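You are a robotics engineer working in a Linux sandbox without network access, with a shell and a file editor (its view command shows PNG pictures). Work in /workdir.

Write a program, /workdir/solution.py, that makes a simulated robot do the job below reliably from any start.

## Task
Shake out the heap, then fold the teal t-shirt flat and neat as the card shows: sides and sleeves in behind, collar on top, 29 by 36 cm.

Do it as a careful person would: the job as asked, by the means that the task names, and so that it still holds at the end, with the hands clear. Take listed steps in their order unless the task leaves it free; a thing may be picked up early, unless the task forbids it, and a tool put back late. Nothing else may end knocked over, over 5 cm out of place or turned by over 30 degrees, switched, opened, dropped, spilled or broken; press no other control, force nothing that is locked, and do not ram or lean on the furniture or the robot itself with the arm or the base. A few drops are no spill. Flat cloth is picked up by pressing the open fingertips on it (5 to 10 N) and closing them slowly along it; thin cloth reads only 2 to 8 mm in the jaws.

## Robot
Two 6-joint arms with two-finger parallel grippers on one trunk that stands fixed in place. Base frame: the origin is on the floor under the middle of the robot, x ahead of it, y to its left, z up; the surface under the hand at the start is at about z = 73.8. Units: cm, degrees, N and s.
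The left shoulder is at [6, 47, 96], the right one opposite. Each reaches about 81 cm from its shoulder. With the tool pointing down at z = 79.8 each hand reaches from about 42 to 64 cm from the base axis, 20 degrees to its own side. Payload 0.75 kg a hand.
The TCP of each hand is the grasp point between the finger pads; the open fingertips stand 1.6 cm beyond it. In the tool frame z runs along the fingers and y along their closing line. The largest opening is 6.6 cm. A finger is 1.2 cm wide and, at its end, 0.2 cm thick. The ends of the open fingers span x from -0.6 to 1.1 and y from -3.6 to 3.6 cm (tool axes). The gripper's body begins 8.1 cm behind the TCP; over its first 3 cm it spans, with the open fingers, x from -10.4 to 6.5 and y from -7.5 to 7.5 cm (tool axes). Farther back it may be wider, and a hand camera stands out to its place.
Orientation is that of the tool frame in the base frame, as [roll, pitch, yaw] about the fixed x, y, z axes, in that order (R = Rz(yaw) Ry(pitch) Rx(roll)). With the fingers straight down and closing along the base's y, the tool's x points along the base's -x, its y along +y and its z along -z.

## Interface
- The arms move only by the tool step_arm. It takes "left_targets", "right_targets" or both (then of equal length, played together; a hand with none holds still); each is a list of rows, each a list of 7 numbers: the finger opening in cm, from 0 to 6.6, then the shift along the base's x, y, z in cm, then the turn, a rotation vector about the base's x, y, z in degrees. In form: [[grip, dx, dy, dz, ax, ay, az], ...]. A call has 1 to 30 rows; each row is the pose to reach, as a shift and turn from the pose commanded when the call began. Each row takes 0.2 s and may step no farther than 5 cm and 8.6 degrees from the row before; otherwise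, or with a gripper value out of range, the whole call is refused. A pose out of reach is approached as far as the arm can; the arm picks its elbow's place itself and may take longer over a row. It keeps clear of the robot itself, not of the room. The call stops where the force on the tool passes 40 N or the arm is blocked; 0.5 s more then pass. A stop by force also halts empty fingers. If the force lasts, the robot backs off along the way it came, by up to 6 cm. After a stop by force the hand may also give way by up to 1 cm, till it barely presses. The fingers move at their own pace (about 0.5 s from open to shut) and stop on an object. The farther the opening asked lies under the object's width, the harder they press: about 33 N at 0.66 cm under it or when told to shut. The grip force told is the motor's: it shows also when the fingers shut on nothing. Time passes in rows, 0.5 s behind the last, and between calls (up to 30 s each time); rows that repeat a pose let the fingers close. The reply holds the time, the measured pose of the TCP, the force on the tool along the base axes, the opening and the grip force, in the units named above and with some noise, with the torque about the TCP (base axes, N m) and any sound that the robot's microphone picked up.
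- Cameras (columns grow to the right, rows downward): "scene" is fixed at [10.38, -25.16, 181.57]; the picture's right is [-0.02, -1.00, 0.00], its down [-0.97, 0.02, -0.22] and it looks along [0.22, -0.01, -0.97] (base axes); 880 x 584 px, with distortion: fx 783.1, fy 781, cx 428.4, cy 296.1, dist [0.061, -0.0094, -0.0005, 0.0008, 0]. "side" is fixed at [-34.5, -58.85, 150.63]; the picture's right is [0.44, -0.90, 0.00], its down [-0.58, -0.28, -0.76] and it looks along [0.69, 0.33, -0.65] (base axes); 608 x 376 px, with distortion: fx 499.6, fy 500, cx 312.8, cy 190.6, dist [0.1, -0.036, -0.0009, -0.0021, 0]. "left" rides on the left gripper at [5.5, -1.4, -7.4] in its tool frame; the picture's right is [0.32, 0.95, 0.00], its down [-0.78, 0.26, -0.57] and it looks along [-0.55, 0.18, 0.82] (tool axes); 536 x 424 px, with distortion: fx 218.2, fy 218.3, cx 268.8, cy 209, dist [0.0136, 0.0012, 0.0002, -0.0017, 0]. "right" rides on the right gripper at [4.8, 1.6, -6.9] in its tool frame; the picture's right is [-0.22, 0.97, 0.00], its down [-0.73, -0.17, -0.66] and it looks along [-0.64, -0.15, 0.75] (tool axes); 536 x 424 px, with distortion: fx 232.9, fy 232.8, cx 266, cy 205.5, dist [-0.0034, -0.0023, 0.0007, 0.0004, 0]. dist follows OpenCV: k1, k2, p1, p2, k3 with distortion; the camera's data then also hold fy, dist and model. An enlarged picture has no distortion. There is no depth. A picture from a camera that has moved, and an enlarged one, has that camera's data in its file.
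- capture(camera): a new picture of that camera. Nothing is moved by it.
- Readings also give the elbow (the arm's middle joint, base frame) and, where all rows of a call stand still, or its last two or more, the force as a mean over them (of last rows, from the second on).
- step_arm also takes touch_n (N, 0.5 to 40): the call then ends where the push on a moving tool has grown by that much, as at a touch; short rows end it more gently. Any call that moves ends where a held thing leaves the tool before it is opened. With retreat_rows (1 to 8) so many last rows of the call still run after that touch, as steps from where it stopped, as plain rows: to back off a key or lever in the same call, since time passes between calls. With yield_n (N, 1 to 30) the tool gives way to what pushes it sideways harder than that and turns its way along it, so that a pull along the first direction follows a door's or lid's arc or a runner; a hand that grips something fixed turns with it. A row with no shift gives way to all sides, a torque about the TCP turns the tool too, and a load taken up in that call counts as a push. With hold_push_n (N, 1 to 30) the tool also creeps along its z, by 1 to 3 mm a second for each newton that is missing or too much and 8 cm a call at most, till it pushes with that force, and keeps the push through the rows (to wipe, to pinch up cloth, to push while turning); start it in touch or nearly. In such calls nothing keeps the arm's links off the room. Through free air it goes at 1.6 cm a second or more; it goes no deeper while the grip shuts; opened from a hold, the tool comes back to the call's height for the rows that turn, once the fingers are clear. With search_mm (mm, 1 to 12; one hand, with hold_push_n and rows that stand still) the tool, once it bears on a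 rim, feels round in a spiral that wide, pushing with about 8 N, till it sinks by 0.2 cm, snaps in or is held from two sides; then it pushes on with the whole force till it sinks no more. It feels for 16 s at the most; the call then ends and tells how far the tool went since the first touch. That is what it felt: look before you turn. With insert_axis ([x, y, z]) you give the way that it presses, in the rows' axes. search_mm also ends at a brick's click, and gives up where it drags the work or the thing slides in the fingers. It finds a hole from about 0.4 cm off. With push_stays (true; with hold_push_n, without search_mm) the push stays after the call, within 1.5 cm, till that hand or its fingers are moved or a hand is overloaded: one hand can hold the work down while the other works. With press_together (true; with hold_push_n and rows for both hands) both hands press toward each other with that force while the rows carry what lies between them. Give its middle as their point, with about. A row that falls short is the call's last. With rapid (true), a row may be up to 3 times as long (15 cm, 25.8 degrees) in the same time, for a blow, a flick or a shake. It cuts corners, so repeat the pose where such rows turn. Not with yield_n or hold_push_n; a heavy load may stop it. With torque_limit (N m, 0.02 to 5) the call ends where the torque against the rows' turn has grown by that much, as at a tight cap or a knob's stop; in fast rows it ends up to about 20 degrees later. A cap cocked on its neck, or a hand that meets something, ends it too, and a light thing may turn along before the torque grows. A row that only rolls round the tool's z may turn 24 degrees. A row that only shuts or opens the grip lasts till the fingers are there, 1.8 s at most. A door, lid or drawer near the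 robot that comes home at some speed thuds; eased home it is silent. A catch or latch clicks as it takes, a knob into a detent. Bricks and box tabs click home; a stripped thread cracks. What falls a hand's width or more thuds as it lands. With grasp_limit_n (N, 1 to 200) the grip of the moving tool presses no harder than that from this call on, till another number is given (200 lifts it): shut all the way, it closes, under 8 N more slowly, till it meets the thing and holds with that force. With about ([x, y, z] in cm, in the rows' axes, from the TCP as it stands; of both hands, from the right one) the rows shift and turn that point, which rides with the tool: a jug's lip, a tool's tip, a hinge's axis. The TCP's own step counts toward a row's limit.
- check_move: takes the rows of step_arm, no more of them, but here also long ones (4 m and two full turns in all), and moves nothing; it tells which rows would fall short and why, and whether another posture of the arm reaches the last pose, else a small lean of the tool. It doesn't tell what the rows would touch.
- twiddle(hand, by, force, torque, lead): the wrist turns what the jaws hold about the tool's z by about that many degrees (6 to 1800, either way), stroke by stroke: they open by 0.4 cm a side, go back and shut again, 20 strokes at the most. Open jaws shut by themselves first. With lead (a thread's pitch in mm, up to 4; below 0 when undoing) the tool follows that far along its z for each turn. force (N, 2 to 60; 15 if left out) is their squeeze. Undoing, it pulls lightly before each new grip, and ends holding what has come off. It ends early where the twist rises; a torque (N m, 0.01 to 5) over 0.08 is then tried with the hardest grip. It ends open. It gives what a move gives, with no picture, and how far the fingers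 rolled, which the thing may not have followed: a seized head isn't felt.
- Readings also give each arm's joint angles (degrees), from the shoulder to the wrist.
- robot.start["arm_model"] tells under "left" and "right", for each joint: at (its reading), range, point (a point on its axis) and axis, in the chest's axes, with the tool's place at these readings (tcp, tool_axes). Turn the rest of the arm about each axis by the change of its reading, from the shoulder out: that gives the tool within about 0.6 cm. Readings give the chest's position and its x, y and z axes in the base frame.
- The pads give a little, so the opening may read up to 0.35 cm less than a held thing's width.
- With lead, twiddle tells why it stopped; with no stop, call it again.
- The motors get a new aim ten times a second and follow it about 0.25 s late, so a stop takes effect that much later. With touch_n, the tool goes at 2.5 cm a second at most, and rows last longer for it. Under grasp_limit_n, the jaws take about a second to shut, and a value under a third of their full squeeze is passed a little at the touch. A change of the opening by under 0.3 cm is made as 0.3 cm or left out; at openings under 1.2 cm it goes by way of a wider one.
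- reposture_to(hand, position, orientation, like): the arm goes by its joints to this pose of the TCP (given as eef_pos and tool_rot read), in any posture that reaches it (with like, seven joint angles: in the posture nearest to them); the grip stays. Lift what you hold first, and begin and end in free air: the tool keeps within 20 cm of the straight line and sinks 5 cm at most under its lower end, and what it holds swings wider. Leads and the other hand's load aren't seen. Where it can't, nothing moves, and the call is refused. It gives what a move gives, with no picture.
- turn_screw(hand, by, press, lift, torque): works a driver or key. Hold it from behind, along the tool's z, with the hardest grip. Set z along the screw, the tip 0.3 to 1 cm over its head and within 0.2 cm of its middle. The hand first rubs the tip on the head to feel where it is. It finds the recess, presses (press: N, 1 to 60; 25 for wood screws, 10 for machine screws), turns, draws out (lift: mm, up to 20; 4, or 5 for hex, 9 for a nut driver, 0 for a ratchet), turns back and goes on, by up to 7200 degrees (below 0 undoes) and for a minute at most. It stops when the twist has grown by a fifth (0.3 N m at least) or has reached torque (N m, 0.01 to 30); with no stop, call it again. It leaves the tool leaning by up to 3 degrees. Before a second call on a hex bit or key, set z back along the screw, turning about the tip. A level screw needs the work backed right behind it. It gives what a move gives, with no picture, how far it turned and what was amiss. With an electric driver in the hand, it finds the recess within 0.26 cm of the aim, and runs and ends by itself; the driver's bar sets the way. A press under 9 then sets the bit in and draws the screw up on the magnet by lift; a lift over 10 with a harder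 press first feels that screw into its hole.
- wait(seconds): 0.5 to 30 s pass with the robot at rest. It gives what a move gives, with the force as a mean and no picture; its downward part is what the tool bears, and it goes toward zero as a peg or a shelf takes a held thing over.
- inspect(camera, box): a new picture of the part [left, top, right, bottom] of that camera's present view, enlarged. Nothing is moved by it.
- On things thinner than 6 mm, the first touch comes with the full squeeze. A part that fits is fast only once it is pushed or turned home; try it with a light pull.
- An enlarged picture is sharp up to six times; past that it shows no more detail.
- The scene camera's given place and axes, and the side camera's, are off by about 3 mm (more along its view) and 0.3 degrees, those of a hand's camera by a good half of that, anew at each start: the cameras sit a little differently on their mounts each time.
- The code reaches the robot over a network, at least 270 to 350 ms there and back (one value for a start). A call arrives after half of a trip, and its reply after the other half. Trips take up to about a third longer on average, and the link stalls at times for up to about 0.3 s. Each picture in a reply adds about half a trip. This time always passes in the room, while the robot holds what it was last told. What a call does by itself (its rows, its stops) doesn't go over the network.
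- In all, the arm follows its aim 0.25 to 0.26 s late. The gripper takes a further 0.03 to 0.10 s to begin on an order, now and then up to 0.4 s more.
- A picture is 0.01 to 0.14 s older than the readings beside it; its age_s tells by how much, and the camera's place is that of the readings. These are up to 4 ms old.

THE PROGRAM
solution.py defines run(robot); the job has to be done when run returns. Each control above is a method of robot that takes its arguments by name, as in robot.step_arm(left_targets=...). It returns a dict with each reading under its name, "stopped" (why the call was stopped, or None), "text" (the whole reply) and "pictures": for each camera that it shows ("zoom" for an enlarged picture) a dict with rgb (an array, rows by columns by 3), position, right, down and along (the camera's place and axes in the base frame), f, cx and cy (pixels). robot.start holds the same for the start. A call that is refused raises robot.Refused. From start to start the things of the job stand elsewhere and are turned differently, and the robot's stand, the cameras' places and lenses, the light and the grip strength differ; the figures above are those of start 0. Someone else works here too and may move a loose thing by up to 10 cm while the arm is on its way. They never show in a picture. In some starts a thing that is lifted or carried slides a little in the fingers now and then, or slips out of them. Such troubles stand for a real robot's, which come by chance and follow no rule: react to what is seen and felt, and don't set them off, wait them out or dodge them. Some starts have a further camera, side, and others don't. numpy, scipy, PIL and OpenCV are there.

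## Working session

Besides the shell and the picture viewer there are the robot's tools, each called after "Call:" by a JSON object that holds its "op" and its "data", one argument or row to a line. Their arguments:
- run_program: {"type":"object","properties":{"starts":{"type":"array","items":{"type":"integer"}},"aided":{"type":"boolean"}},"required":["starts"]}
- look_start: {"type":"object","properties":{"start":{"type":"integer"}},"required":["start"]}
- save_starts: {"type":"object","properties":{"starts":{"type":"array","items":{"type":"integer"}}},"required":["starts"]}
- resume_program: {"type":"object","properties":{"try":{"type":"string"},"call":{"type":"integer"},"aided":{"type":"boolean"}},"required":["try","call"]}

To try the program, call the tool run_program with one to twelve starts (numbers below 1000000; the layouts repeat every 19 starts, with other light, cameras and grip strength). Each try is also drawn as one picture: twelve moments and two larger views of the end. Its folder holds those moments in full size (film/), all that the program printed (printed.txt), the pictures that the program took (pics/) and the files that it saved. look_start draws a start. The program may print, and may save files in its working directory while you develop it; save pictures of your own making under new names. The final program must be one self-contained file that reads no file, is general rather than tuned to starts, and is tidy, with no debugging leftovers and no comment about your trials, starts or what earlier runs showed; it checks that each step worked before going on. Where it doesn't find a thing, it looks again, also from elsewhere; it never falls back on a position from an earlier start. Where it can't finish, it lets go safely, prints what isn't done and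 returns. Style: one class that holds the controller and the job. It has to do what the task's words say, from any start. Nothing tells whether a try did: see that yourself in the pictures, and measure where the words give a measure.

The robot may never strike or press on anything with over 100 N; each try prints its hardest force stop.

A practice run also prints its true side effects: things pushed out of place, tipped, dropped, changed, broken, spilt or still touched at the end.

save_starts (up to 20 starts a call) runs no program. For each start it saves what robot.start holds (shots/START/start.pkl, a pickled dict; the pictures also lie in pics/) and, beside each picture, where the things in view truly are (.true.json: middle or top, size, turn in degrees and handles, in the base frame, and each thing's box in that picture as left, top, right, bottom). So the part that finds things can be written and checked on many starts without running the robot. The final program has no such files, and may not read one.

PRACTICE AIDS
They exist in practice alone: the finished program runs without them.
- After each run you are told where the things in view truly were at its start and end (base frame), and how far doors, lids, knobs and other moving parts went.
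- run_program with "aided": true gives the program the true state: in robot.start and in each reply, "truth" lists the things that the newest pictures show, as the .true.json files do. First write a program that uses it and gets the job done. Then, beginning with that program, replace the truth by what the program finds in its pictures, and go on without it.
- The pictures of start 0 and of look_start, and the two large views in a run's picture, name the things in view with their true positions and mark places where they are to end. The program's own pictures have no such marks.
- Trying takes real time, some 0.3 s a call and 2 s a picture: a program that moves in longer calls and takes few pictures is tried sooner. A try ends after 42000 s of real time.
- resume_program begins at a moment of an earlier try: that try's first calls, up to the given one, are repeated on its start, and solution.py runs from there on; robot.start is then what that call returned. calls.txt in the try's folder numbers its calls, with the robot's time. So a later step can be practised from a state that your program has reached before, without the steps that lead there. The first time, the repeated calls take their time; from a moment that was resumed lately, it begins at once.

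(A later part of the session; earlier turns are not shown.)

```bash
cd /workdir; cat src/a_head.py src/b_motion.py
```

```text
"""Shakes out a heaped t-shirt and folds it to 29 by 36 cm, front and collar on top.

Lengths are in cm, angles in degrees, places in the robot's base frame.
"""
import contextlib
import itertools
import re

import cv2
import numpy as np
from scipy import ndimage, optimize
from scipy.spatial.transform import Rotation

HANDS = ("left", "right")
OTHER = {"left": "right", "right": "left"}
SIDE = {"left": 1, "right": -1}
OPEN = 6.6
FINGERTIP = 1.6
UPPER_ARM, HAND_LENGTH = 30.3, 20.0
TABLE_REACH = 71.0
TABLE_WIDTH, PLATE_FRONT = 70.0, 18.0
MIDDLE = np.array([45.0, -7.0])
UP = np.array([0.0, 0.0, 1.0])
FINGERS_DOWN = Rotation.from_euler("xyz", [180, 0, 180], degrees=True)

WIDTH, LENGTH, TOLERANCE, STICKS_OUT, STANDS_UP = 29.0, 36.0, 2.5, 1.5, 1.9
HEM_WIDTH, SHIRT_LENGTH, SLEEVE_SPAN, SLEEVES_TO_HEM, COLLAR_DEPTH, COLLAR_TIPS = 47.5, 68.5, 69.0, 55.0, 9.0, 0.8
PRINT_TO_CREASE, HELD_LINE, HALF_WIDTH, BALANCE, LEAD, FLARE = 16.2, 10.8, 14.0, 1.2, 9.5, 24
FRONTS = np.array([27.6, 24.1])

LAST_START = 1200.0

CARD_WIDTH, CARD_DEPTH, CARD_HEIGHT = 36.0, 10.5, 19.6

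# The table is mapped from above: rows run toward the robot, columns to its right.
MAP_CORNER, MAP_SCALE, MAP_SHAPE = np.array([105.0, 60.0]), 4, (400, 520)
GRID = MAP_CORNER - np.moveaxis(np.indices(MAP_SHAPE), 0, -1) / MAP_SCALE


class Setback(Exception):
    """A step did not work; the job has to go back to an earlier one."""


def norm(v):
    return np.linalg.norm(v, axis=-1)


def unit(v):
    return np.asarray(v, float) / max(norm(v), 1e-9)


def heading(v):
    return float(np.degrees(np.arctan2(v[1], v[0])))


def along(angle):
    return np.stack([np.cos(np.radians(angle)), np.sin(np.radians(angle))], -1)


def frame(angle):
    """The rows are the directions ahead and to the left."""
    return along(np.array([angle, angle + 90.0]))


def wrap(angle, period=360.0):
    return (angle + period / 2) % period - period / 2


def at_height(xy, z):
    xy = np.asarray(xy, float)[..., :2]
    return np.concatenate([xy, np.zeros_like(xy[..., :1]) + np.asarray(z)[..., None]], -1)


def attitude(azimuth, tilt=0.0, spin=0.0):
    """Fingers leaning by tilt toward azimuth, and spun about their own axis."""
    return Rotation.from_euler("ZYZ", [azimuth, -tilt, spin], degrees=True) * FINGERS_DOWN


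def disc(radius):
    size = 2 * round(radius * MAP_SCALE) + 1
    return cv2.getStructuringElement(cv2.MORPH_ELLIPSE, (size, size))


def largest(mask):
    count, labels, stats, _ = cv2.connectedComponentsWithStats(mask.astype(np.uint8))
    return labels == 1 + np.argmax(stats[1:, 4]) if count > 1 else np.zeros(mask.shape, bool)


def sample(image, pixels):
    """An image's values at (column, row) places."""
    pixels = np.asarray(pixels, float)
    values = ndimage.map_coordinates(image, pixels.reshape(-1, 2).T[::-1], np.float32, order=1, mode="nearest")
    return values.reshape(pixels.shape[:-1]).astype(float)


def lookup(table_map, xy):
    return sample(table_map, ((MAP_CORNER - xy) * MAP_SCALE)[..., ::-1])


def project(camera, points):
    """Pixels of points in a picture, and whether they fall inside it."""
    offset = points - camera["position"]
    depth = offset @ camera["along"]
    x, y = (np.clip(offset @ camera[axis] / np.maximum(depth, 1e-3), -1.7, 1.7) for axis in ("right", "down"))
    r2 = x * x + y * y
    k1, k2, p1, p2, k3 = np.zeros(5) if camera.get("dist") is None else camera["dist"]
    radial = 1 + r2 * (k1 + r2 * (k2 + r2 * k3))
    column = camera["cx"] + camera["f"] * (x * radial + 2 * p1 * x * y + p2 * (r2 + 2 * x * x))
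    row = camera["cy"] + (camera.get("fy") or camera["f"]) * (y * radial + p1 * (r2 + 2 * y * y) + 2 * p2 * x * y)
    rows, columns = camera["rgb"].shape[:2]
    inside = (depth > 1) & (1 + 3 * k1 * r2 + 5 * k2 * r2 ** 2 > 0.2)
    inside &= (column > 1) & (column < columns - 2) & (row > 1) & (row < rows - 2)
    return np.stack([column, row], -1), inside


def tints(rgb):
    """How red and how blue each pixel is against its green."""
    logs = np.log(cv2.GaussianBlur(rgb.astype(np.float32), (0, 0), 0.8) + 4)
    return logs[..., 0] - logs[..., 1], logs[..., 2] - logs[..., 1]


def weave(camera, points):
    """The fine grain of the cloth that a picture shows on a millimetre grid of points."""
    pixels = project(camera, points)[0].astype(np.float32)
    light = np.log(cv2.remap(camera["rgb"][..., 1], pixels, None, cv2.INTER_CUBIC) + np.float32(4))
    grain = cv2.GaussianBlur(light, (0, 0), 1) - cv2.GaussianBlur(light, (0, 0), 3.5)
    grain *= cv2.erode(cv2.remap(camera["cloth"], pixels, None, cv2.INTER_NEAREST), np.ones((11, 11)))
    return grain / np.sqrt(cv2.GaussianBlur(grain * grain, (0, 0), 5) + 1e-6)


def turned_to_match(camera, fixed, points, cloth):
    """The camera, turned so that it agrees with a fixed one about the cloth that lies near a grid of points."""
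    patches, searched = np.pad(weave(fixed, points), 15), np.pad(weave(camera, points), 85)
    matches = []
    for row, column in 15 * np.argwhere(cloth[::15, ::15]):
        _, likeness, _, best = cv2.minMaxLoc(cv2.matchTemplate(
            searched[row:row + 171, column:column + 171], patches[row:row + 31, column:column + 31], cv2.TM_CCORR_NORMED))
        if likeness > 0.5:
            matches.append((points[row, column], points[row, column] + at_height(best[::-1], 70) / 10 - 7))
    if len(matches) < 10:
        return camera
    places, found = np.swapaxes(matches, 0, 1)
    first, second = places - fixed["position"], found - camera["position"]

    def misfit(change):
        rays, eye = Rotation.from_rotvec(change[:3]).apply(second), camera["position"] + change[3] * second.mean(0)
        miss = (eye + rays * (places - eye)[:, 2:] / rays[:, 2:] - places) @ [1, 1j, 0]
        heights = miss / ((first / first[:, 2:] - rays / rays[:, 2:]) @ [1, 1j, 0])
        return np.append(heights.imag, 0.1 * heights.real)

    change = np.zeros(4)
    for scale in (1.2, 0.4, 0.1):
        change = optimize.least_squares(misfit, change, loss="cauchy", f_scale=scale, x_scale=0.02).x
    axes = {axis: Rotation.from_rotvec(change[:3]).apply(camera[axis]) for axis in ("right", "down", "along")}
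    return camera | axes | {"position": camera["position"] + change[3] * second.mean(0)}


def card_likeness(camera):
    """Positive where a picture shows lettered cream paper, negative elsewhere."""
    warm = cv2.GaussianBlur(camera["red"] / 2 - camera["blue"], (0, 0), 1.5)
    light = np.log(camera["rgb"][..., 0] + np.float32(4))
    light -= np.median(light[(abs(warm) < 0.03) & (light > np.percentile(light, 35))])
    paper = cv2.morphologyEx(light, cv2.MORPH_CLOSE, np.ones((5, 5)))
    cream = (warm > 0.05) & (paper > -0.1)
    cream &= cv2.blur((cream & (paper - light > 0.15)).astype(np.float32), (31, 31)) > 0.04
    return cream - np.float32(0.35)


def shortfall(margin, wanted, weight=1.0):
    return weight * np.maximum(wanted - margin, 0) ** 2


class ShirtFolder:
    def __init__(self, robot):
        self.robot = robot
        self.reading = robot.start
        self.shoulder = {hand: np.array([6.0, 47.0 * SIDE[hand], 96.0]) for hand in HANDS}
        self.aim, self.turn, self.grip = {}, {}, {hand: OPEN for hand in HANDS}
        self.adopt_pose(HANDS)
        self.twist = dict.fromkeys(HANDS, 0.0)
        self.table, self.touches = 73.8, []
        self.grey = {}
        self.camera_skew = {hand: np.zeros(3) for hand in HANDS}
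        self.viewpoints = itertools.cycle((0, 8, -8))
        self.edges = self.card = None
        self.on_table = self.off_card = self.in_view = self.access = None
        self.shirt = self.known = self.lettering = None

    # ---------------------------------------------------------------- moving the arms

    def call(self, control, **arguments):
        reply = getattr(self.robot, control)(**arguments)
        if "left_eef_pos" in reply:
            self.reading = reply
        return reply

    def measured_pose(self, hand):
        return (np.array(self.reading[hand + "_eef_pos"], float),
                Rotation.from_euler("xyz", self.reading[hand + "_tool_rot"], degrees=True))

    def adopt_pose(self, hands):
        for hand in hands:
            self.aim[hand], self.turn[hand] = self.measured_pose(hand)

    def azimuth(self, hand, place):
        return heading(np.asarray(place)[:2] - self.shoulder[hand][:2])

    def facing(self, hand, place, turn):
        """The way that a hand would face if its fingers were brought upright."""
        azimuth = self.azimuth(hand, place)
        fingers = turn.apply(UP)
        tilt = np.degrees(np.arctan2(fingers[:2] @ along(azimuth), -fingers[2]))
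        closing = (attitude(azimuth, tilt).inv() * turn).apply([0, 1.0, 0])
        return azimuth + np.degrees(np.arctan2(closing[0], closing[1]))

    def posture(self, hand, place, fingers):
        """The angles at shoulder, elbow and wrist that put the TCP at a place, for each direction of the fingers."""
        wrist = place - HAND_LENGTH * fingers - self.shoulder[hand]
        out = np.maximum(norm(wrist[..., :2]), 1e-6)
        bend = np.arccos(np.minimum(norm(wrist) / (2 * UPPER_ARM), 1))
        slope = np.arctan2(out, wrist[..., 2])
        forearm, under = (at_height(wrist[..., :2] * (np.sin(angle) / out)[..., None], np.cos(angle))
                          for angle in (slope + bend, slope + bend + np.pi / 2))
        wrist_bend = np.arccos(np.clip((forearm * fingers).sum(-1), -1, 1)) * np.sign((under * fingers).sum(-1))
        return np.degrees([slope - bend, 2 * bend, wrist_bend])

    def reaches(self, hand, place, fingers):
        shoulder, elbow, wrist = self.posture(hand, place, fingers)
        return (shoulder < 79) & (elbow > 26) & (wrist > 17) & (wrist < 120)

    def rows_needed(self, hand, start, end, rapid):
        """How many rows a step between two poses takes. An outstretched arm is slow to lift."""
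        longest, widest = (14, 20) if rapid else (4.5, 8)
        shift, out = end[0] - start[0], norm((end[0] - self.shoulder[hand])[:2])
        before, after = (self.posture(hand, pose[0], pose[1].apply(UP))[0] for pose in (start, end))
        return 1 + int(max(norm(shift) / longest, np.degrees((end[1] * start[1].inv()).magnitude()) / widest,
                           abs(shift[2]) / np.interp(out, [50, 60], [14, 5]), (before - after) / np.interp(out, [54, 60, 68], [30, 10, 5])))

    def tilts(self, hand, place, toward=None):
        """The tilts of the fingers with which a place is reached."""
        tilts = np.arange(0, np.clip(43 + 4 * (place[2] - self.table - 3), 43, 134))
        way = along(self.azimuth(hand, place) if toward is None else toward)
        fingers = at_height(np.sin(np.radians(tilts))[:, None] * way, -np.cos(np.radians(tilts)))
        tilts = tilts[self.reaches(hand, place, fingers)]
        return tilts[tilts - np.arange(len(tilts)) == tilts[0]] if len(tilts) else tilts

    def track(self, hand, legs, counts):
        """One hand's rows along the legs. Where a leg names no rotation, the fingers hang as upright as they can."""
        places, facings = [self.aim[hand]], [self.facing(hand, self.aim[hand], self.turn[hand])]
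        grips, fixed = [self.grip[hand]], {0: self.turn[hand]}
        for leg, count in zip(legs, counts):
            place, turn, grip = (*leg.get(hand, (places[-1], fixed.get(len(places) - 1))), None, None)[:3]
            if isinstance(turn, Rotation):
                fixed[len(places) - 1 + count], turn = turn, self.facing(hand, place, turn)
            places += list(np.linspace(places[-1], place, count + 1)[1:])
            facings += list(np.linspace(facings[-1], facings[-1] if turn is None else turn, count + 1)[1:])
            grip = grips[-1] if grip is None else grip
            grips += list(np.linspace(grips[-1] if min(grip, grips[-1]) > 0 else grip, grip, count + 1)[1:])
        spans = []
        for row in range(len(places)):
            place = places[row]
            for _ in range(60):
                tilts = self.tilts(hand, place)
                if len(tilts):
                    break
                place = place + 0.5 * unit((self.shoulder[hand] - place) * [1, 1, place[2] > self.shoulder[hand][2]])
            spans.append(tilts[[0, -1]] if len(tilts) else (0, 0))
            if row not in fixed:
                places[row] = place
        least, most = np.transpose(spans)
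        rows = np.arange(len(places))
        tilts = np.minimum((least - 6.0 * abs(rows[:, None] - rows)).max(1), most)
        azimuths = [self.azimuth(hand, place) for place in places]
        turns = [attitude(azimuth, tilt, facing - azimuth) for azimuth, tilt, facing in zip(azimuths, tilts, facings)]
        track, first = [], 0
        for count in counts:
            last = first + count
            start, end = (fixed.get(row, turns[row]) for row in (first, last))
            direct = first in fixed and last in fixed and (end * start.inv()).magnitude() < 0.5
            extra = [(start * turns[first].inv()).as_rotvec(), (end * turns[last].inv()).as_rotvec()]
            for row in range(first + 1, last + 1):
                share = (row - first) / count
                if direct:
                    turn = Rotation.from_rotvec(share * (end * start.inv()).as_rotvec()) * start
                else:
                    turn = Rotation.from_rotvec(extra[0] + share * (extra[1] - extra[0])) * turns[row]
                track.append((places[row], turn, grips[row]))
            first = last
        return track

    def move(self, *legs, **options):
        """Moves through legs. A leg gives hands their (place, facing or rotation, grip), and may set
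        the length of a row ("step") or the least number of rows ("rows")."""
        hands = [hand for hand in HANDS if any(hand in leg for leg in legs)]
        now = {hand: (self.aim[hand], self.facing(hand, self.aim[hand], self.turn[hand])) for hand in hands}
        counts = []
        for leg in legs:
            count = leg.get("rows", 1)
            for hand in set(hands) & set(leg):
                place, turn = (*leg[hand], None)[:2]
                facing = self.facing(hand, place, turn) if isinstance(turn, Rotation) else turn
                facing = now[hand][1] if facing is None else facing
                count = max(count, norm(place - now[hand][0]) / leg.get("step", 8), abs(facing - now[hand][1]) / 14)
                now[hand] = place, facing
            counts.append(int(np.ceil(count)))
        tracks = {hand: self.track(hand, legs, counts) for hand in hands}
        options.setdefault("rapid", "hold_push_n" not in options)
        options.setdefault("grasp_limit_n", 200)
        rows, before = [], {hand: (self.aim[hand], self.turn[hand]) for hand in hands}
        for row in range(sum(counts)):
            after = {hand: tracks[hand][row] for hand in hands}
            shift = {hand: after[hand][0] - before[hand][0] for hand in hands}
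            swing = {hand: (after[hand][1] * before[hand][1].inv()).as_rotvec() for hand in hands}
            parts = max(self.rows_needed(hand, before[hand], after[hand], options["rapid"]) for hand in hands)
            for share in np.arange(1, parts + 1) / parts:
                rows.append({hand: (before[hand][0] + share * shift[hand],
                                    Rotation.from_rotvec(share * swing[hand]) * before[hand][1],
                                    after[hand][2]) for hand in hands})
            before = after
        self.play(rows, options)

    def play(self, rows, options):
        """Sends rows to the robot, and goes on behind any row that falls short."""
        while rows:
            part = rows[:30]
            targets = {hand + "_targets": [[float(np.clip(grip, 0, OPEN)), *map(float, place - self.aim[hand]),
                                            *map(float, (turn * self.turn[hand].inv()).as_rotvec(degrees=True))]
                                           for place, turn, grip in (row[hand] for row in part)] for hand in part[0]}
            reply = self.call("step_arm", **targets, **options)
            short = dict(re.findall(r"(left|right) hand out of reach, approached as far as the arm can: rows? (\d+)", reply["text"]))
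            ended = re.findall(r"row (\d+)", reply["stopped"] or "") or list(short.values()) or [len(part)]
            done = int(np.clip(max(map(int, ended)), 1, len(part)))
            for hand, pose in part[done - 1].items():
                self.aim[hand], self.turn[hand], self.grip[hand] = pose
            astray = part[0] if reply["stopped"] else short
            self.adopt_pose(astray)
            if reply["stopped"] and "left the tool" not in reply["stopped"]:
                raise Setback(reply["stopped"])
            rows = rows[done:]
            if astray and rows:
                return self.move(*({**row, "step": 14} for row in rows[min(2, len(rows) - 1):]), **options)

    def above(self, xy, height):
        return at_height(xy, self.table + height)

    def lookout(self, hand):
        """Where a hand is out of the way and its camera sees the table."""
        return self.above([48, 48 * SIDE[hand] - 4], 44), attitude(-80 * SIDE[hand], 22), OPEN

    def withdraw(self, hands=HANDS):
        inward = {hand: self.aim[hand] + 0.05 * (self.shoulder[hand] - self.aim[hand]) for hand in hands}
        return ({hand: (at_height(inward[hand], max(self.aim[hand][2], self.table + 28)),) for hand in hands},
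                {**{hand: self.lookout(hand) for hand in hands}, "step": 10})

    def pair(self, centre, way, span, height, flare=0, **leg):
        """A leg with the hands span apart across the direction way, turned to that line as they took the cloth.
        With flare, the left hand turns the cloth's edge ahead of it outward."""
        for hand in HANDS:
            place = self.above(centre + SIDE[hand] * span / 2 * along(way + 90), height)
            azimuth = self.azimuth(hand, place)
            facing = way - 90 * SIDE[hand] + self.twist[hand] + flare * (hand == "left")
            leg[hand] = place, np.clip(facing, azimuth - 125, azimuth + 125)
        return leg

    def sweep(self, origin, way, *stations, flare=0):
        """Legs for both hands through (ahead of origin, height, span, step) stations."""
        return [self.pair(origin + ahead * along(way), way, span, height, flare, step=step) for ahead, height, span, step in stations]

    def drape(self, start, way, span, length, height):
        """Legs that trail a hanging length of cloth onto the table from start on, till the hands are down at height.
        They run ahead of it, so that it is dragged a little and drawn out flat."""
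        drops = np.linspace(0, length - height, 2 + int((length - height) / 6.2))
        stations = [(drop + LEAD * (1 - np.exp(-drop / 6)), length - drop, span, 4.5) for drop in drops]
        return [self.pair(start, way, span, length + 6, step=7), {"rows": 3}, *self.sweep(start, way, *stations)]

    # ---------------------------------------------------------------- holding cloth

    def fingertips_at(self, hand, xy, facing):
        """The pose with both fingertips on the table at xy, facing as nearly that way as reach allows."""
        azimuth = self.azimuth(hand, xy)
        for toward in np.linspace(facing, azimuth, 11):
            tilts = self.tilts(hand, self.above(xy + along(azimuth), 0.3), toward)
            if len(tilts) > 8:
                break
        turn = attitude(toward, min(tilts[0] + min(tilts[0], 3), tilts[-1]) if len(tilts) else 42)
        return self.above(xy, 0) - FINGERTIP * turn.apply(UP), turn

    def seat(self, poses, openings, stop=1.2):
        """Sets open fingers down on the table, pressing lightly. On the way each hand's camera corrects its aim."""
        def hover(height, **leg):
            return {hand: (place + height * UP, turn, openings[hand]) for hand, (place, turn) in poses.items()} | leg

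        far = max(norm((self.aim[hand] - poses[hand][0])[:2]) for hand in poses) > 8
        approach = [{hand: (place + 24 * UP, self.facing(hand, place, turn), openings[hand])
                     for hand, (place, turn) in poses.items()} | {"step": 10}, hover(stop + 7, step=6)] if far else []
        self.move(*approach, hover(stop + 3, step=3))
        poses = {hand: (place + at_height(self.offset_seen(hand, place[:2]), 0), turn) for hand, (place, turn) in poses.items()}
        self.move(hover(stop + 2), hover(stop, step=1))
        for _ in range(6):
            self.adopt_pose(poses)
            before = dict(self.aim)
            self.move({hand: (at_height(place, self.aim[hand][2]), turn) for hand, (place, turn) in poses.items()},
                      {"rows": 7}, hold_push_n=5)
            self.adopt_pose(poses)
            if all(before[hand][2] - self.aim[hand][2] < (2.0 if self.reading[hand + "_force"][2] > 3.2 else 0.3) for hand in poses):
                break

    def pinch(self, spots, opening=4.0):
        """Pinches up flat cloth near its outline with one hand or both; spots gives each its (xy, facing)."""
        for attempt in range(3):
            self.seat({hand: self.fingertips_at(hand, *spot) for hand, spot in spots.items()},
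                      dict.fromkeys(spots, opening + 0.7 * attempt), 1.2 if self.touches else 2.0)
            self.touches += [(self.aim[hand] + FINGERTIP * self.turn[hand].apply(UP))[2] - 0.15 for hand in spots]
            self.table = float(np.percentile(self.touches, 25))
            self.shut({hand: -0.3 * UP for hand in spots}, 6)
            empty = [hand for hand in spots if not self.holds(hand)]
            if len(empty) != 1 or attempt == 2:
                break
            xy, facing = spots[empty[0]]
            self.look_closely(empty[0], xy)
            spots = {empty[0]: (self.rim_spot(empty[0], xy), facing)}
        self.check_hold(spots)

    def take(self, spots):
        """Pinches the shirt at a spot for each hand that is named, facing away from the shoulder."""
        arms = [np.linspace(self.shoulder[hand][:2], spots.get(hand, self.aim[hand][:2]), 30) for hand in HANDS]
        if norm(arms[0][:, None] - arms[1]).min() < 14 or any(lookup(self.access[hand], spots[hand]) < -2 for hand in spots):
            raise Setback("the shirt's corners lie out of reach")
        self.pinch({hand: (xy, self.azimuth(hand, xy)) for hand, xy in spots.items()})

    def shut(self, shifts, rows, **options):
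        """Closes seated fingers slowly, while each hand goes on by its shift, and lifts them a little."""
        goals = {hand: self.aim[hand] + shift for hand, shift in shifts.items()}
        self.move({hand: (goals[hand], self.turn[hand], 1.5) for hand in goals} | {"rows": rows},
                  {hand: (goals[hand] - 0.1 * UP, self.turn[hand], 0) for hand in goals},
                  {hand: (goals[hand] + 0.3 * UP, self.turn[hand]) for hand in goals} | {"rows": 4}, rapid=False, **options)
        self.adopt_pose(goals)
        self.move({hand: (self.aim[hand] + 5 * UP, self.turn[hand]) for hand in goals} | {"step": 1.7})
        for gentle in (12, 17, 7):
            slack = [hand for hand in goals if self.holds(hand) and self.reading[hand + "_grip_force"] < 18]
            for limit in (gentle, 200) if slack else ():
                self.move({hand: (self.aim[hand], self.turn[hand]) for hand in slack}, grasp_limit_n=limit)

    def holds(self, hand):
        return self.grip[hand] == 0 and self.reading[hand + "_gripper_width"] > 0.06

    def check_hold(self, hands=HANDS):
        for hand in hands:
            if not self.holds(hand):
                raise Setback(f"the {hand} hand has no cloth in it")

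    def note_hold(self):
        """Notes how the hands are turned to the line between them, and tells its centre, way and span."""
        line = (self.aim["left"] - self.aim["right"])[:2]
        way = wrap(heading(line) - 90)
        for hand in HANDS:
            self.twist[hand] = self.facing(hand, self.aim[hand], self.turn[hand]) - way + 90 * SIDE[hand]
        return self.aim["right"][:2] + line / 2, way, norm(line)

    def tension(self):
        line = unit(self.aim["left"] - self.aim["right"])
        return (np.array(self.reading["right_force"]) - self.reading["left_force"]) @ line / 2

    def let_go(self, out=2.0, hands=HANDS, rise=3.0):
        """Opens the hands, slips them off the cloth outward and takes them to their lookouts."""
        line = unit((self.aim["left"] - self.aim["right"]) * [1, 1, 0])
        self.move({hand: (self.aim[hand] + 0.3 * SIDE[hand] * line, self.turn[hand], 3.5) for hand in hands} | {"rows": 3},
                  {hand: (self.aim[hand] + out * SIDE[hand] * line + rise * UP,) for hand in hands} | {"step": 2},
                  *self.withdraw(hands))

    def put_down(self):
        """Brings whatever is held back to the middle of the table, and the hands to their lookouts."""
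        for hand in sorted(HANDS, key=self.holds):
            if self.holds(hand) and not self.holds(OTHER[hand]):
                self.move({hand: (at_height(self.aim[hand], max(self.aim[hand][2], self.table + 50)),)},
                          {hand: (self.above(MIDDLE, 70), self.azimuth(hand, MIDDLE))}, {hand: (self.above(MIDDLE, 9),), "step": 6})
            if self.grip[hand] < OPEN or norm(self.aim[hand] - self.lookout(hand)[0]) > 3:
                self.let_go(0, [hand])
```

```bash
cd /workdir; cat src/c_vision.py
```

```text
    # ---------------------------------------------------------------- seeing

    def picture(self, name, box=None):
        """A new picture, or an enlarged part of it, with how much like the shirt each of its pixels is."""
        reply = self.call("inspect", camera=name, box=box) if box else self.call("capture", camera=name)
        camera = dict(reply["pictures"]["zoom" if box else name], name=name)
        for key in ("position", "right", "down", "along"):
            camera[key] = np.asarray(camera[key], float)
        red, blue = tints(camera["rgb"])
        if name not in self.grey:
            pixels, inside = project(camera, self.above(GRID[120:320:4, 200:360:4], 0))
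            self.grey[name] = [float(np.percentile(sample(tint, pixels[inside]), 60)) for tint in (red, blue)]
        camera["red"], camera["blue"] = red - self.grey[name][0], blue - self.grey[name][1]
        threshold = np.interp(camera["rgb"][..., 1], [170, 230], [0.24, 0.13])
        camera["teal"] = np.clip(-1.9 - 2.4 * camera["red"] / threshold, 0, 1) * (abs(camera["blue"]) < 0.25) * (red < -0.05)
        return camera

    def view(self, camera, points, skew=None):
        """Pixels of points in a picture, and whether it shows them unhidden by the robot."""
        name = camera["name"]
        if name in HANDS:
            tcp, turn = self.measured_pose(name)
            skew = self.camera_skew[name] if skew is None else skew
            points = tcp + (points - tcp) @ Rotation.from_rotvec(skew, degrees=True).as_matrix()
        pixels, seen = project(camera, points)
        rays = points - camera["position"]
        rays /= norm(rays)[..., None]
        if name in HANDS:
            eye, rays = turn.inv().apply(camera["position"] - tcp), rays @ turn.as_matrix()
            gap = self.reading[name + "_gripper_width"] / 2
            for plane, end in ((2.2, -2.5), (1.2, 2.1), (-0.9, 2.1), (-2.2, -2.5)):
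                hit = eye + rays * (plane - eye[0]) / np.minimum(rays[..., :1], -1e-3)
                aside, ahead = abs(hit[..., 1]) - gap, hit[..., 2]
                seen &= ~((ahead < end) & (aside > -0.4) & (aside < 2 - 0.6 * ahead)) & (ahead > -7)
        else:
            for hand in HANDS:
                tcp, turn = self.measured_pose(hand)
                elbow, wrist = np.array(self.reading[hand + "_elbow"]), tcp - HAND_LENGTH * turn.apply(UP)
                links = [(self.shoulder[hand], elbow, 7), (elbow, wrist, 5.5), (wrist, tcp, 5),
                         (tcp + turn.apply([-5, 0, -10]), tcp + turn.apply([1, 0, -10]), 8.5)]
                for start, end, radius in links:
                    for ball in np.linspace(start, end, 2 + int(norm(end - start) / 6)) - camera["position"]:
                        seen &= ball @ ball - (rays @ ball) ** 2 > radius ** 2
        return pixels, seen

    def align(self, camera, shirt, known):
        """Finds by how much a hand's camera is turned, from the outline that the scene camera knows."""
        near = known & (cv2.dilate(shirt.astype(np.uint8), disc(10)) > 0) & (self.on_table > 1)
        points, wanted = self.above(GRID[::4, ::4][near[::4, ::4]], 0.8), shirt[::4, ::4][near[::4, ::4]]
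        skew = self.camera_skew[camera["name"]]
        for blur in (12, 4, 1.5):
            teal = cv2.GaussianBlur(camera["teal"], (0, 0), blur)
            seen = self.view(camera, points, skew)[1]

            def misfit(trial):
                return np.append(sample(teal, self.view(camera, points[seen], trial)[0]) - wanted[seen], 0.3 * trial)

            skew = optimize.least_squares(lambda trial: misfit(trial - 100), skew + 100, diff_step=1e-3, max_nfev=12).x - 100
        self.camera_skew[camera["name"]] = skew

    def survey(self, names=("scene", *HANDS), height=0.6):
        """Maps the shirt with the scene camera, and with the hands' cameras where that one sees nothing."""
        points = self.above(GRID, height)
        shirt, known, pale = np.zeros((3, *MAP_SHAPE), bool)
        self.colours, steepest = np.zeros((*MAP_SHAPE, 3), np.uint8), np.zeros(MAP_SHAPE)
        for name in names:
            camera = self.picture(name)
            if name in HANDS and shirt.sum() > 600 * MAP_SCALE ** 2:
                self.align(camera, shirt, steepest > 1)
            pixels, seen = self.view(camera, points, None if "scene" in names else np.zeros(3))
            rays = camera["position"] - points
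            steep = seen * (rays[..., 2] / norm(rays) + (name == "scene")) * (GRID[..., 0] > PLATE_FRONT + 3)
            better = steep > np.maximum(steepest, 0.45)
            shirt[better] = sample(camera["teal"], pixels[better]) > 0.5
            self.colours[better] = cv2.remap(camera["rgb"], pixels.astype(np.float32), None, cv2.INTER_LINEAR)[better]
            green = self.colours[shirt & better, 1]
            pale[better] = self.colours[better, 0] > (1.1 * np.median(green) if len(green) else 255)
            steepest[better], known = steep[better], known | better
        whole = cv2.morphologyEx((shirt & (self.off_card > -1)).astype(np.uint8), cv2.MORPH_CLOSE, disc(1.0))
        hidden = ~known & (cv2.dilate(whole, disc(6)) > 0)
        self.shirt, self.known = largest(ndimage.binary_fill_holes(largest(whole) | hidden) & known), known
        self.lettering = self.shirt & pale

    def look_closely(self, hand, xy):
        """Maps the shirt round xy with an empty hand's own camera."""
        azimuth = self.azimuth(hand, xy)
        self.move({hand: (at_height(self.aim[hand], max(self.aim[hand][2], self.table + 12)), None, OPEN), "step": 4},
                  {hand: (self.above(xy - 13 * along(azimuth), 15), azimuth)}, {"rows": 2})
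        self.survey([hand])

    def offset_seen(self, hand, xy):
        """How far off its mapped place the outline round xy lies, as the hand above it sees it."""
        camera = self.picture(hand)
        near = xy + np.mgrid[-8:8.1:0.4, -8:8.1:0.4].reshape(2, -1).T
        pixels, seen = self.view(camera, self.above(near, 0.5), np.zeros(3))
        seen &= (lookup(self.known, near) > 0.9) & (lookup(self.on_table, near) > 0)
        weights = np.exp(-norm(near[seen] - xy) ** 2 / 32)
        shifts = np.mgrid[-4:4.1:0.2, -4:4.1:0.2].reshape(2, -1).T
        misfit = abs(lookup(self.shirt, near[seen] - shifts[:, None]) - sample(camera["teal"], pixels[seen])) @ weights
        return shifts[np.argmin(misfit + 2.5 * norm(shifts) ** 2)]

    def corner(self, cost):
        """The place on the outline that is the sharpest for its cost."""
        bare = self.known & ~self.shirt
        rim = self.shirt & ndimage.binary_dilation(bare)
        if not rim.any():
            raise Setback("the shirt's outline was not found")
        filled = 1 - cv2.filter2D(bare.astype(np.float32), -1, disc(6) / disc(6).sum())[rim]
        return GRID[rim][np.argmin(filled + cost(GRID[rim]))]

    def inside(self, tip, depth=2.8):
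        """Where to pinch the shirt at a place on its outline."""
        return tip + depth * unit(GRID[self.shirt & (norm(GRID - tip) < 5)].mean(0) - tip)

    def rim_spot(self, hand, xy, depth=2.8):
        """Where a hand can pinch the corner near xy."""
        tip = self.corner(lambda places: 0.04 * norm(places - xy) + shortfall(lookup(self.access[hand], places), 0, 0.05))
        return self.inside(tip, depth)

    def find_tip(self, hand):
        """The shirt's nearest point that is seen."""
        points = GRID[self.shirt & (self.access[hand] > 0)]
        return points[np.argmin(points[:, 0])] if len(points) else None

    def is_hem(self, left, right):
        """Whether the shirt lies as a flat oblong behind these two corners. Its edge may sag between them."""
        width = norm(left - right)
        local = np.mgrid[-9:14, -30:31].reshape(2, -1).T
        ahead, within = local[:, 0], width / 2 - abs(local[:, 1])
        cloth = lookup(self.shirt, (left + right) / 2 + local @ frame(heading(left - right) - 90))
        return (-9.5 < width - HEM_WIDTH < 2.5 and cloth[np.minimum(ahead, within) > 2.5].mean() > 0.985
                and cloth[(np.minimum(ahead + 0.15 * within, within) < -2.5) & (ahead < 10)].mean() < 0.04)

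    def shows_print(self):
        return self.lettering.sum() > 25 * MAP_SCALE ** 2

    def find_print(self, way):
        """The middle of the print's top edge and the direction from collar to hem, which is roughly way."""
        points = GRID[self.lettering & largest(cv2.dilate(self.lettering.astype(np.uint8), disc(1.0)))]
        if len(points) < 30 * MAP_SCALE ** 2:
            return None

        def crispness(trial):
            profile = np.histogram((points - points.mean(0)) @ along(trial), np.arange(-12, 12, 0.02))[0]
            return np.sum(ndimage.gaussian_filter1d(profile.astype(float), 12, order=1) ** 2)

        way = max(way + np.arange(-30, 30, 0.5), key=crispness)
        down, across = frame(way) @ points.T
        top = np.percentile(down, 3)
        ends = np.percentile(across[down < top + 4], [1, 99])
        return [top, ends.mean()] @ frame(way), way

    def find_collar(self, origin, way):
        """The middle of the collar and whether it lies smooth, from the two dark arcs that border its band above the print."""
        light = cv2.GaussianBlur(np.log(self.colours[..., 1] + np.float32(4)), (0, 0), 0.8)
        trials = np.mgrid[-10.8:-8.7:0.2, -8:8.1:1, -12:13:4, 0.78:1.01:0.07].reshape(4, -1, 1, 1)
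        arcs = (np.array([[-2.6], [-1.8], [-0.9], [0], [0.8]]) + COLLAR_DEPTH) * np.exp(1j * np.radians(np.arange(-66, 67, 3)))
        arcs = (arcs.real - COLLAR_DEPTH + 1j * trials[3] * arcs.imag) * np.exp(1j * np.radians(trials[2]))
        arcs = (arcs + trials[0]) * np.exp(1j * np.radians(way + trials[1]))
        places = origin + np.stack([arcs.real, arcs.imag], -1)
        darkness = np.clip(np.diff(lookup(light, places), 2, axis=1)[:, ::2], -0.1, 0.1)
        best = darkness.mean((1, 2)).argmax()
        return places[best, 1, [0, -1]].mean(0), darkness[best].mean(0).reshape(5, -1).mean(1).min() > 0.014

    def reach_of_cloth(self, start, way):
        """How far the shirt goes on from start in the direction way."""
        steps = np.arange(0, 60, 0.1)
        return float(steps[np.argmax(lookup(self.shirt, start + steps[:, None] * along(way)) < 0.5)])

    def relief(self):
        """Places on the folded shirt and how far each stands up over its usual level, from its weave as two cameras see it."""
        def enlarged(name):
            camera = self.picture(name)
            pixels = self.view(camera, self.above(GRID[self.shirt], 2))[0]
            box = np.clip([pixels.min(0) - 12, pixels.max(0) + 12], 0, camera["rgb"].shape[1::-1])
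            camera = self.picture(name, [int(limit) for limit in box.flat])
            return camera | {"cloth": ndimage.binary_fill_holes(camera["teal"] > 0.5).astype(np.uint8)}

        centre = GRID[self.shirt].mean(0)
        grid = centre + np.moveaxis(np.mgrid[-21:21:0.1, -23:23:0.1], 0, -1)
        fixed, facing, levels = enlarged("scene"), self.azimuth("left", centre), np.arange(-0.5, 7, 0.1)
        cloth = ndimage.binary_erosion((lookup(self.shirt, grid) > 0.5) & project(fixed, self.above(grid, 6))[1], iterations=6)
        for back, height, tilt in ((26, 44, 17), (16, 40, 8), (22, 34, 18)):
            self.move({"left": (self.above(centre - back * along(facing), height), attitude(facing, tilt))}, {"rows": 2})
            camera = turned_to_match(enlarged("left"), fixed, self.above(grid, 2.5), cloth)
            likeness = np.array([cv2.GaussianBlur(weave(fixed, self.above(grid, level)) * weave(camera, self.above(grid, level)), (0, 0), 6)
                                 for level in levels])
            heights = levels[likeness.argmax(0)]
            sure = cloth & (likeness.max(0) > 0.3) & (ndimage.morphological_gradient(heights, 3) < 0.35)
            labels = ndimage.label(sure)[0]
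            sure &= np.bincount(labels.flat)[labels] > 700
            if sure.sum() > 0.6 * cloth.sum():
                return grid[sure], heights[sure] - np.median(heights[sure])
        return None

    def find_edge(self, cameras, start, ways):
        """Finds an edge that passes near start, as (x, y, way), with the bluish table top to its right."""
        offsets, lengths = np.arange(-18, 18, 0.5), np.arange(3, 60, 1.0)
        right = along(ways - 90)[:, None, None]
        line = start + offsets[:, None, None] * right + lengths[:, None] * along(ways)[:, None, None]
        for camera in cameras:
            cool = cv2.GaussianBlur(camera["blue"] - camera["red"] / 2, (0, 0), 1)
            cloth = cv2.dilate(camera["teal"], np.ones((7, 7)))
            (inner, seen), (outer, also) = (self.view(camera, self.above(line + aside * right, 0)) for aside in (1, -1))
            seen &= also & (sample(cloth, inner) + sample(cloth, outer) < 0.2) & (sample(cool, inner) > -0.06)
            score = (np.clip(sample(cool, inner) - sample(cool, outer), -0.05, 0.05) * seen).sum(2) / 0.05
            score = ndimage.uniform_filter1d(score, 3, axis=1)
            if score.max() > 8:
                turn, shift = np.unravel_index(score.argmax(), score.shape)
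                return np.append(start + offsets[shift] * along(ways[turn] - 90), ways[turn])
        raise Setback("an edge of the table was not found")

    def find_card(self, cameras):
        """Finds the card as (far end of its foot, heading of its foot), in scene pictures with the arm in several places."""
        cream = np.max([card_likeness(camera) for camera in cameras], 0)
        back, rise = (a.ravel() for a in np.meshgrid(np.arange(-3.5, CARD_WIDTH, 2.0), np.arange(-0.17, 1, 0.08)))
        sign = np.where((back > 0) & (rise > 0), 1, -1)

        def score(trials):
            foot, way = trials[:, None, :2], trials[:, None, 2]
            xy = foot - back[:, None] * along(way) + (rise * CARD_DEPTH)[:, None] * along(way - 90)
            pixels, seen = project(cameras[0], self.above(xy, rise * CARD_HEIGHT))
            return (sample(cream, pixels) * sign * seen).sum(1)

        best = np.array([48.0, -40.0, 45.0])
        for steps, reach in (((2.5, 2.5, 5), 9), ((0.6, 0.6, 1.2), 5)):
            trials = best + (np.indices([2 * reach + 1] * 3).reshape(3, -1).T - reach) * steps
            scores = score(trials)
            best = trials[scores.argmax()]
        if scores.max() < 15:
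            raise Setback("the card was not found")
        return best

    def map_table(self):
        """Maps how far each place is inside the table's edge, off the card, and within each hand's access."""
        self.on_table = np.min([(GRID - edge[:2]) @ along(edge[2] - 90) for edge in self.edges], 0)
        foot, axes = self.card[:2], np.array([-along(self.card[2]), along(self.card[2] - 90)])
        outside = abs((GRID - foot) @ axes.T - [CARD_WIDTH / 2, 7]) - [CARD_WIDTH / 2, 7]
        self.off_card = norm(np.maximum(outside, 0)) + np.minimum(outside.max(-1), 0)

        def off_board(xy, height):
            local, slope = at_height((xy - foot) @ axes.T, height), np.array([0, CARD_DEPTH, CARD_HEIGHT])
            nearest = np.clip(local @ slope / (slope @ slope), 0, 1)[..., None] * slope
            nearest[..., 0] = np.clip(local[..., 0], 0, CARD_WIDTH)
            return norm(local - nearest)

        self.access = {}
        for hand in HANDS:
            offset = GRID - self.shoulder[hand][:2]
            out = np.maximum(norm(offset), 1)
            tilt = np.radians(np.clip((out - 52) * 2.1, 0, 42))
            margins = [TABLE_REACH - out, out - 28, self.on_table - 2, GRID[..., 0] - np.maximum(26, 6 + 0.37 * abs(offset[..., 1]))]
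            for up_hand, up_arm, radius in ((0, 0, 4), (12, 0, 9), (21, 0, 5), (21, 7, 3)):
                xy = GRID - offset * ((up_hand * np.sin(tilt) + up_arm) / out)[..., None]
                margins.append(off_board(xy, up_hand * np.cos(tilt) + 0.45 * up_arm) - radius)
            self.access[hand] = np.min(margins, 0)

    def find_room(self):
        """Finds the table's edges and the card. Each time it is called, the hands look from another place."""
        shift = next(self.viewpoints)
        place, turn, grip = self.lookout("left")
        self.move(self.withdraw()[0], {"left": (place - [abs(shift), shift, 0], turn, grip),
                                       "right": (self.above([12 + shift, -18], 40), 80.0), "step": 10})
        cameras = [self.picture("scene"), self.picture("left")]
        left = self.find_edge(cameras, np.array([PLATE_FRONT, 0]), np.arange(25, 66, 1.0))
        far = self.find_edge(cameras, left[:2] + TABLE_WIDTH * along(left[2]), left[2:] - 90)
        self.edges = left, far, left + [*TABLE_WIDTH * along(left[2] - 90), 180]
        self.move(self.withdraw()[1])
        self.card = self.find_card([cameras[0], self.picture("scene")])
        self.in_view = project(cameras[0], self.above(GRID, 2))[1]
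        self.map_table()

    def best_place(self, usual, cost):
        """The place and direction near the usual (x, y, way) that suit a lay best. The cost is given a
        function that turns (ahead, left) offsets into places, for all candidates at once."""
        changes = np.mgrid[-12:13, -14:15, -20:21:2].reshape(3, -1).T
        centre, way = usual[:2] + changes[:, :2] * 1.0, usual[2] + changes[:, 2] * 1.0
        costs = cost(lambda ahead, left: centre + ahead * along(way) + left * along(way + 90))
        best = np.argmin(costs + changes ** 2 @ [0.03, 0.03, 0.01])
        return centre[best], way[best]
```

```bash
cd /workdir; cat src/d_unfold.py
```

```text
    # ---------------------------------------------------------------- shaking out

    def find_shirt(self, height=0.6):
        for _ in range(3):
            self.survey(height=height)
            if self.shirt.sum() > 100 * MAP_SCALE ** 2:
                return
        raise Setback("the shirt was not found")

    def take_heap(self):
        """Takes the shirt by its thickest part, and tells with which hand."""
        self.find_shirt()
        depth = ndimage.distance_transform_edt(self.shirt) / MAP_SCALE
        worth = {hand: np.minimum(depth, 2 * self.access[hand]) for hand in HANDS}
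        hand = max(HANDS, key=lambda hand: worth[hand].max() - SIDE[hand])
        xy = GRID[np.unravel_index(worth[hand].argmax(), MAP_SHAPE)]
        self.seat({hand: self.fingertips_at(hand, xy, self.azimuth(hand, xy))}, {hand: 5.0}, 5.0)
        self.shut({hand: -0.3 * UP}, 6)
        self.check_hold([hand])
        return hand

    def dangle(self, hand):
        """Shakes the shirt from one hand, high up, and tells how far down it hangs."""
        other = OTHER[hand]
        free = GRID[(self.on_table > 6.5) & (self.access[other] > 4) & (GRID[..., 0] > 34)
                    & (norm(GRID - self.shoulder[other][:2]) < TABLE_REACH - 8.5)]
        xy = free[norm(free - self.shoulder[hand][:2]).argmin()]
        top = self.above(xy, 86)
        while not len(self.tilts(hand, top)):
            top = top - UP
        facing, toward = self.azimuth(hand, xy), self.azimuth(other, xy)
        watch = self.above(self.shoulder[other][:2] + 27 * along(toward), 38), attitude(toward, 55), OPEN
        self.move({hand: (at_height(self.aim[hand], max(self.aim[hand][2], self.table + 14)),), "step": 5})
        self.check_hold([hand])
        self.move({other: (self.aim[other] + UP, None, OPEN), "rows": 2},
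                  {other: (at_height(self.aim[other], self.table + 45),)}, {other: watch, "step": 10},
                  {hand: (self.above(xy, 45), facing)}, {hand: (top,), "step": 10},
                  *[{hand: (top - dip * UP,), "step": 13} for dip in (12, 0, 12, 0)], {"rows": 3})
        self.check_hold([hand])
        camera = self.picture(other)
        aside, drop = np.meshgrid(np.arange(-20, 20, 0.5), np.arange(20, 100, 0.5))
        pixels, seen = project(camera, at_height(xy + aside[..., None] * along(toward + 90), top[2] - drop))
        cloth = largest(seen & (sample(camera["teal"], pixels) > 0.5))
        if not cloth.any():
            raise Setback("no shirt hangs from the hand")
        return float(drop[cloth].max())

    def take_lowest(self, hand, length):
        """Trails the dangling shirt's lowest tip onto the table and pinches it with the other hand."""
        other, start = OTHER[hand], self.aim[hand][:2]
        height = min(length + 3, self.aim[hand][2] - self.table)
        self.move({hand: (self.above(start, height),)},
                  {hand: (self.above(start + [29, 0], max(min(length, height) - 28, 10)),), other: self.lookout(other), "step": 6})
        self.check_hold([hand])
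        self.survey(["scene"])
        tip = self.find_tip(other)
        if tip is None or not self.known[norm(GRID - tip) < 3].all():
            self.look_closely(other, start + [3, 3 * SIDE[other]])
            tip = self.find_tip(other)
        if tip is None or norm(tip - self.aim[hand][:2]) < 16:
            raise Setback("the shirt's tip was not found")
        self.pinch({other: (self.inside(tip), 0.0)})

    def hold_far_ends(self, hand):
        """Passes the shirt from hand to hand by its lowest tip, till the hands hold two far ends of it.
        Tells a span at which it is not yet taut."""
        for _ in range(4):
            length = self.dangle(hand)
            self.take_lowest(hand, length)
            hand = OTHER[hand]
            if length > SHIRT_LENGTH + 2:
                break
        return 0.84 * (min(length, 78) - 2)

    def hang_out(self, span, height):
        """Lifts the shirt between both hands, draws it taut from that span on and shakes it. Tells the taut span."""
        self.note_hold()
        self.move({hand: (at_height(self.aim[hand], max(self.aim[hand][2], self.table + 18)),) for hand in HANDS} | {"step": 4.5})
        self.check_hold()
        centre = np.array([54.0, -4.0])
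        self.move(self.pair(centre, 0, min(0.93 * span, 52), height - 8), self.pair(centre, 0, span, height, step=4))
        while span < 78 and self.tension() < 3.5:
            self.check_hold()
            span *= 1.085
            self.move(self.pair(centre, 0, span, height, step=4))
        self.move(*[self.pair(centre, 0, span, height + rise, step=11) for rise in (4, -6, 4, -6, 2)])
        self.check_hold()
        return span

    def spread(self, span, length):
        """Lays the shirt down from two held points, flat at its lower end, and maps it. The left hand lets go
        only if its camera is needed. Tells the direction of the lay, the taut span and where the held points are."""
        def cost(place):
            return (sum(shortfall(lookup(self.access[hand], place(0, SIDE[hand] * 23)), 3) for hand in HANDS)
                    + sum(shortfall(lookup(self.off_card, place(ahead, -25)), 5, 0.6) for ahead in (8, 16, 24)))

        edge, way = self.best_place((35, -6, 0), cost)
        span = self.hang_out(span, length + 6)
        ends = {}
        for hand, share in (("left", 0.5), ("right", -0.44)):
            free = GRID[self.access[hand] > 5]
            ends[hand] = free[norm(free - edge - [37, share * span] @ frame(way)).argmin()]
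        self.move(*self.drape(edge - 6 * along(way), way, span, length, length - 33),
                  *({hand: (self.above(ends[hand] + ahead * along(way), height),) for hand in HANDS} | {"step": 3}
                    for ahead, height in ((2, 9), (0, 2.8))))
        self.check_hold()
        self.survey(["scene"])
        if lookup(self.known, edge + np.mgrid[-4:18, -20:28].reshape(2, -1).T @ frame(way)).mean() < 0.98:
            self.let_go(1.0, ["left"])
            self.survey(["scene", "left"])
        return way, span, ends

    def take_beside(self, hand, end, tip):
        """Takes two corners that both lie on one hand's side: that hand first brings the tip over for the other."""
        self.let_go(1.0)
        self.take({hand: self.rim_spot(hand, tip)})
        spot = MIDDLE - [3, 0]
        self.move(*({hand: (self.above(spot, height), self.azimuth(hand, spot)), "step": 4} for height in (8, 2.8)))
        self.check_hold([hand])
        self.let_go(0, [hand])
        self.find_shirt()
        self.take({hand: self.rim_spot(hand, end + 3 * unit(spot - end)), OTHER[hand]: self.rim_spot(OTHER[hand], spot, 2.0)})

    def hold_hem(self, span, length=SLEEVES_TO_HEM):
        """Spreads the held shirt and moves one hand to a free tip, again and again, till both corners of the hem can be taken."""
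        kept = None
        for _ in range(6):
            way, span, ends = self.spread(span, length)
            low = min(end @ along(way) for end in ends.values()) - 9
            left, right, tip = (self.corner(lambda places: pull * places @ along(way + aside) + shortfall(-places @ along(way), -low, 0.02))
                                for pull, aside in ((0.025, -40), (0.025, 40), (0.01, 0)))
            if self.is_hem(left, right) and (left + right) / 2 @ along(way) < low:
                self.let_go(1.0)
                return self.take({"left": self.inside(left), "right": self.inside(right)})
            hand, other = sorted(HANDS, key=lambda hand: norm(ends[hand] - tip))
            # While one hand keeps the collar, the hem's two corners take turns as the free tip beside the other hand.
            if other == kept and -2 < span - SHIRT_LENGTH < 11:
                return self.take_beside(hand, ends[hand], tip)
            spots, length = {hand: self.rim_spot(hand, tip)}, SLEEVES_TO_HEM
            tangled = tip @ along(way) > low + 4.5
            if not tangled and not self.holds(other):
                spots[other] = self.rim_spot(other, ends[other], 1.5)
            self.let_go(1.0, HANDS if tangled else [hand])
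            self.take(spots)
            span, kept = (self.hold_far_ends(hand), None) if tangled else (0.8 * SLEEVE_SPAN, other)
        raise Setback("the hem's corners did not come free")

    def change_hands(self):
        """Turns the shirt round: puts the held points down where both hands reach them, and takes each with the other hand."""
        centre, way, span = self.note_hold()
        self.move({hand: (at_height(self.aim[hand], max(self.aim[hand][2], self.table + 18)),) for hand in HANDS} | {"step": 4.5},
                  *(self.pair(np.array(xy), way, span, height, step=step) for *xy, way, span, height, step in (
                      (52, -6, 10, 42, 60, 8), (45, -19, 65, 40, 62, 8), (44, -22, 78, 38, 42, 8), (43, -22, 82, 36, 21, 6),
                      (42, -6, 90, 29, 7, 4), (41.5, -1, 92, 26, 2.8, 2))))
        self.check_hold()
        spots = {OTHER[hand]: self.aim[hand][:2] for hand in HANDS}
        self.let_go(0.5)
        self.find_shirt()
        self.take({hand: self.rim_spot(hand, xy + [0, 2], 1.2) for hand, xy in spots.items()})

    def find_fold_line(self, way):
        """If the shirt lies open and front up: where each hand takes it for the fold across, as (xy, facing)."""
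        found = self.find_print(way)
        if not found or abs(found[1] - way) > 12:
            return None
        way = (way + found[1]) / 2
        middle = found[0] + PRINT_TO_CREASE * along(way)
        sides = {hand: self.reach_of_cloth(middle, way + 90 * SIDE[hand]) for hand in HANDS}
        if not -4.5 < sum(sides.values()) - HEM_WIDTH < 8 or abs(sides["left"] - sides["right"]) > 6:
            return None
        return {hand: (middle + SIDE[hand] * np.array([-0.5, min(sides[hand], 25) - 1.5]) @ frame(way), way - 90 * SIDE[hand]) for hand in HANDS}

    def lay_open(self):
        """Lays the shirt down from its hem till it lies open, front up and collar near. Tells where to take it next."""
        def cost(place):
            return (sum(shortfall(lookup(self.access[hand], place(35, SIDE[hand] * 22)), 3.5, 2)
                        + shortfall(lookup(self.access[hand], place(47, SIDE[hand] * 23)), -3, 0.5) for hand in HANDS)
                    + shortfall(lookup(self.on_table, place(26, 24)), 3) + shortfall(lookup(self.on_table, place(4, 16)), 0, 0.3)
                    + sum(shortfall(lookup(self.off_card, place(*spot)), 3) for spot in ((8, -23), (16, -30), (24, -30)))
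                    + sum(shortfall(place(-2, aside)[..., 0], 23, 3) for aside in (-10, 10)))

        collar, way = self.best_place((26, -10, 8), cost)
        chest = collar + np.mgrid[18:28, -6:7].reshape(2, -1).T @ frame(way)
        for _ in range(5):
            span = self.hang_out(HEM_WIDTH - 7.5, SHIRT_LENGTH + 3)
            if span > HEM_WIDTH + 10:
                self.hold_hem(0.9 * span)
                continue
            self.move(*self.drape(collar - 3.5 * along(way), way, span, SHIRT_LENGTH, 27.5), *self.sweep(collar, way, (49, 22, span, 4)))
            self.check_hold()
            self.survey(["scene"])
            if self.shows_print() or lookup(self.known, chest).mean() < 0.9:
                self.move(*self.sweep(collar, way, (50, 13, span - 2, 4)))
                self.let_go()
                self.find_shirt()
                spots, front_up = self.find_fold_line(way), self.shows_print()
                if spots:
                    return spots
                tips = {hand: self.corner(lambda places: 0.03 * places @ along(way - 55 * SIDE[hand])) for hand in HANDS}
                self.take({hand: self.rim_spot(hand, tips[hand]) for hand in HANDS})
                self.hold_hem(self.note_hold()[2], SLEEVES_TO_HEM + 4)
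                if front_up:
                    continue
            else:
                self.move(self.pair(collar + 22 * along(way), way, span, 58))
            self.change_hands()
        raise Setback("the shirt did not come to lie open")
```

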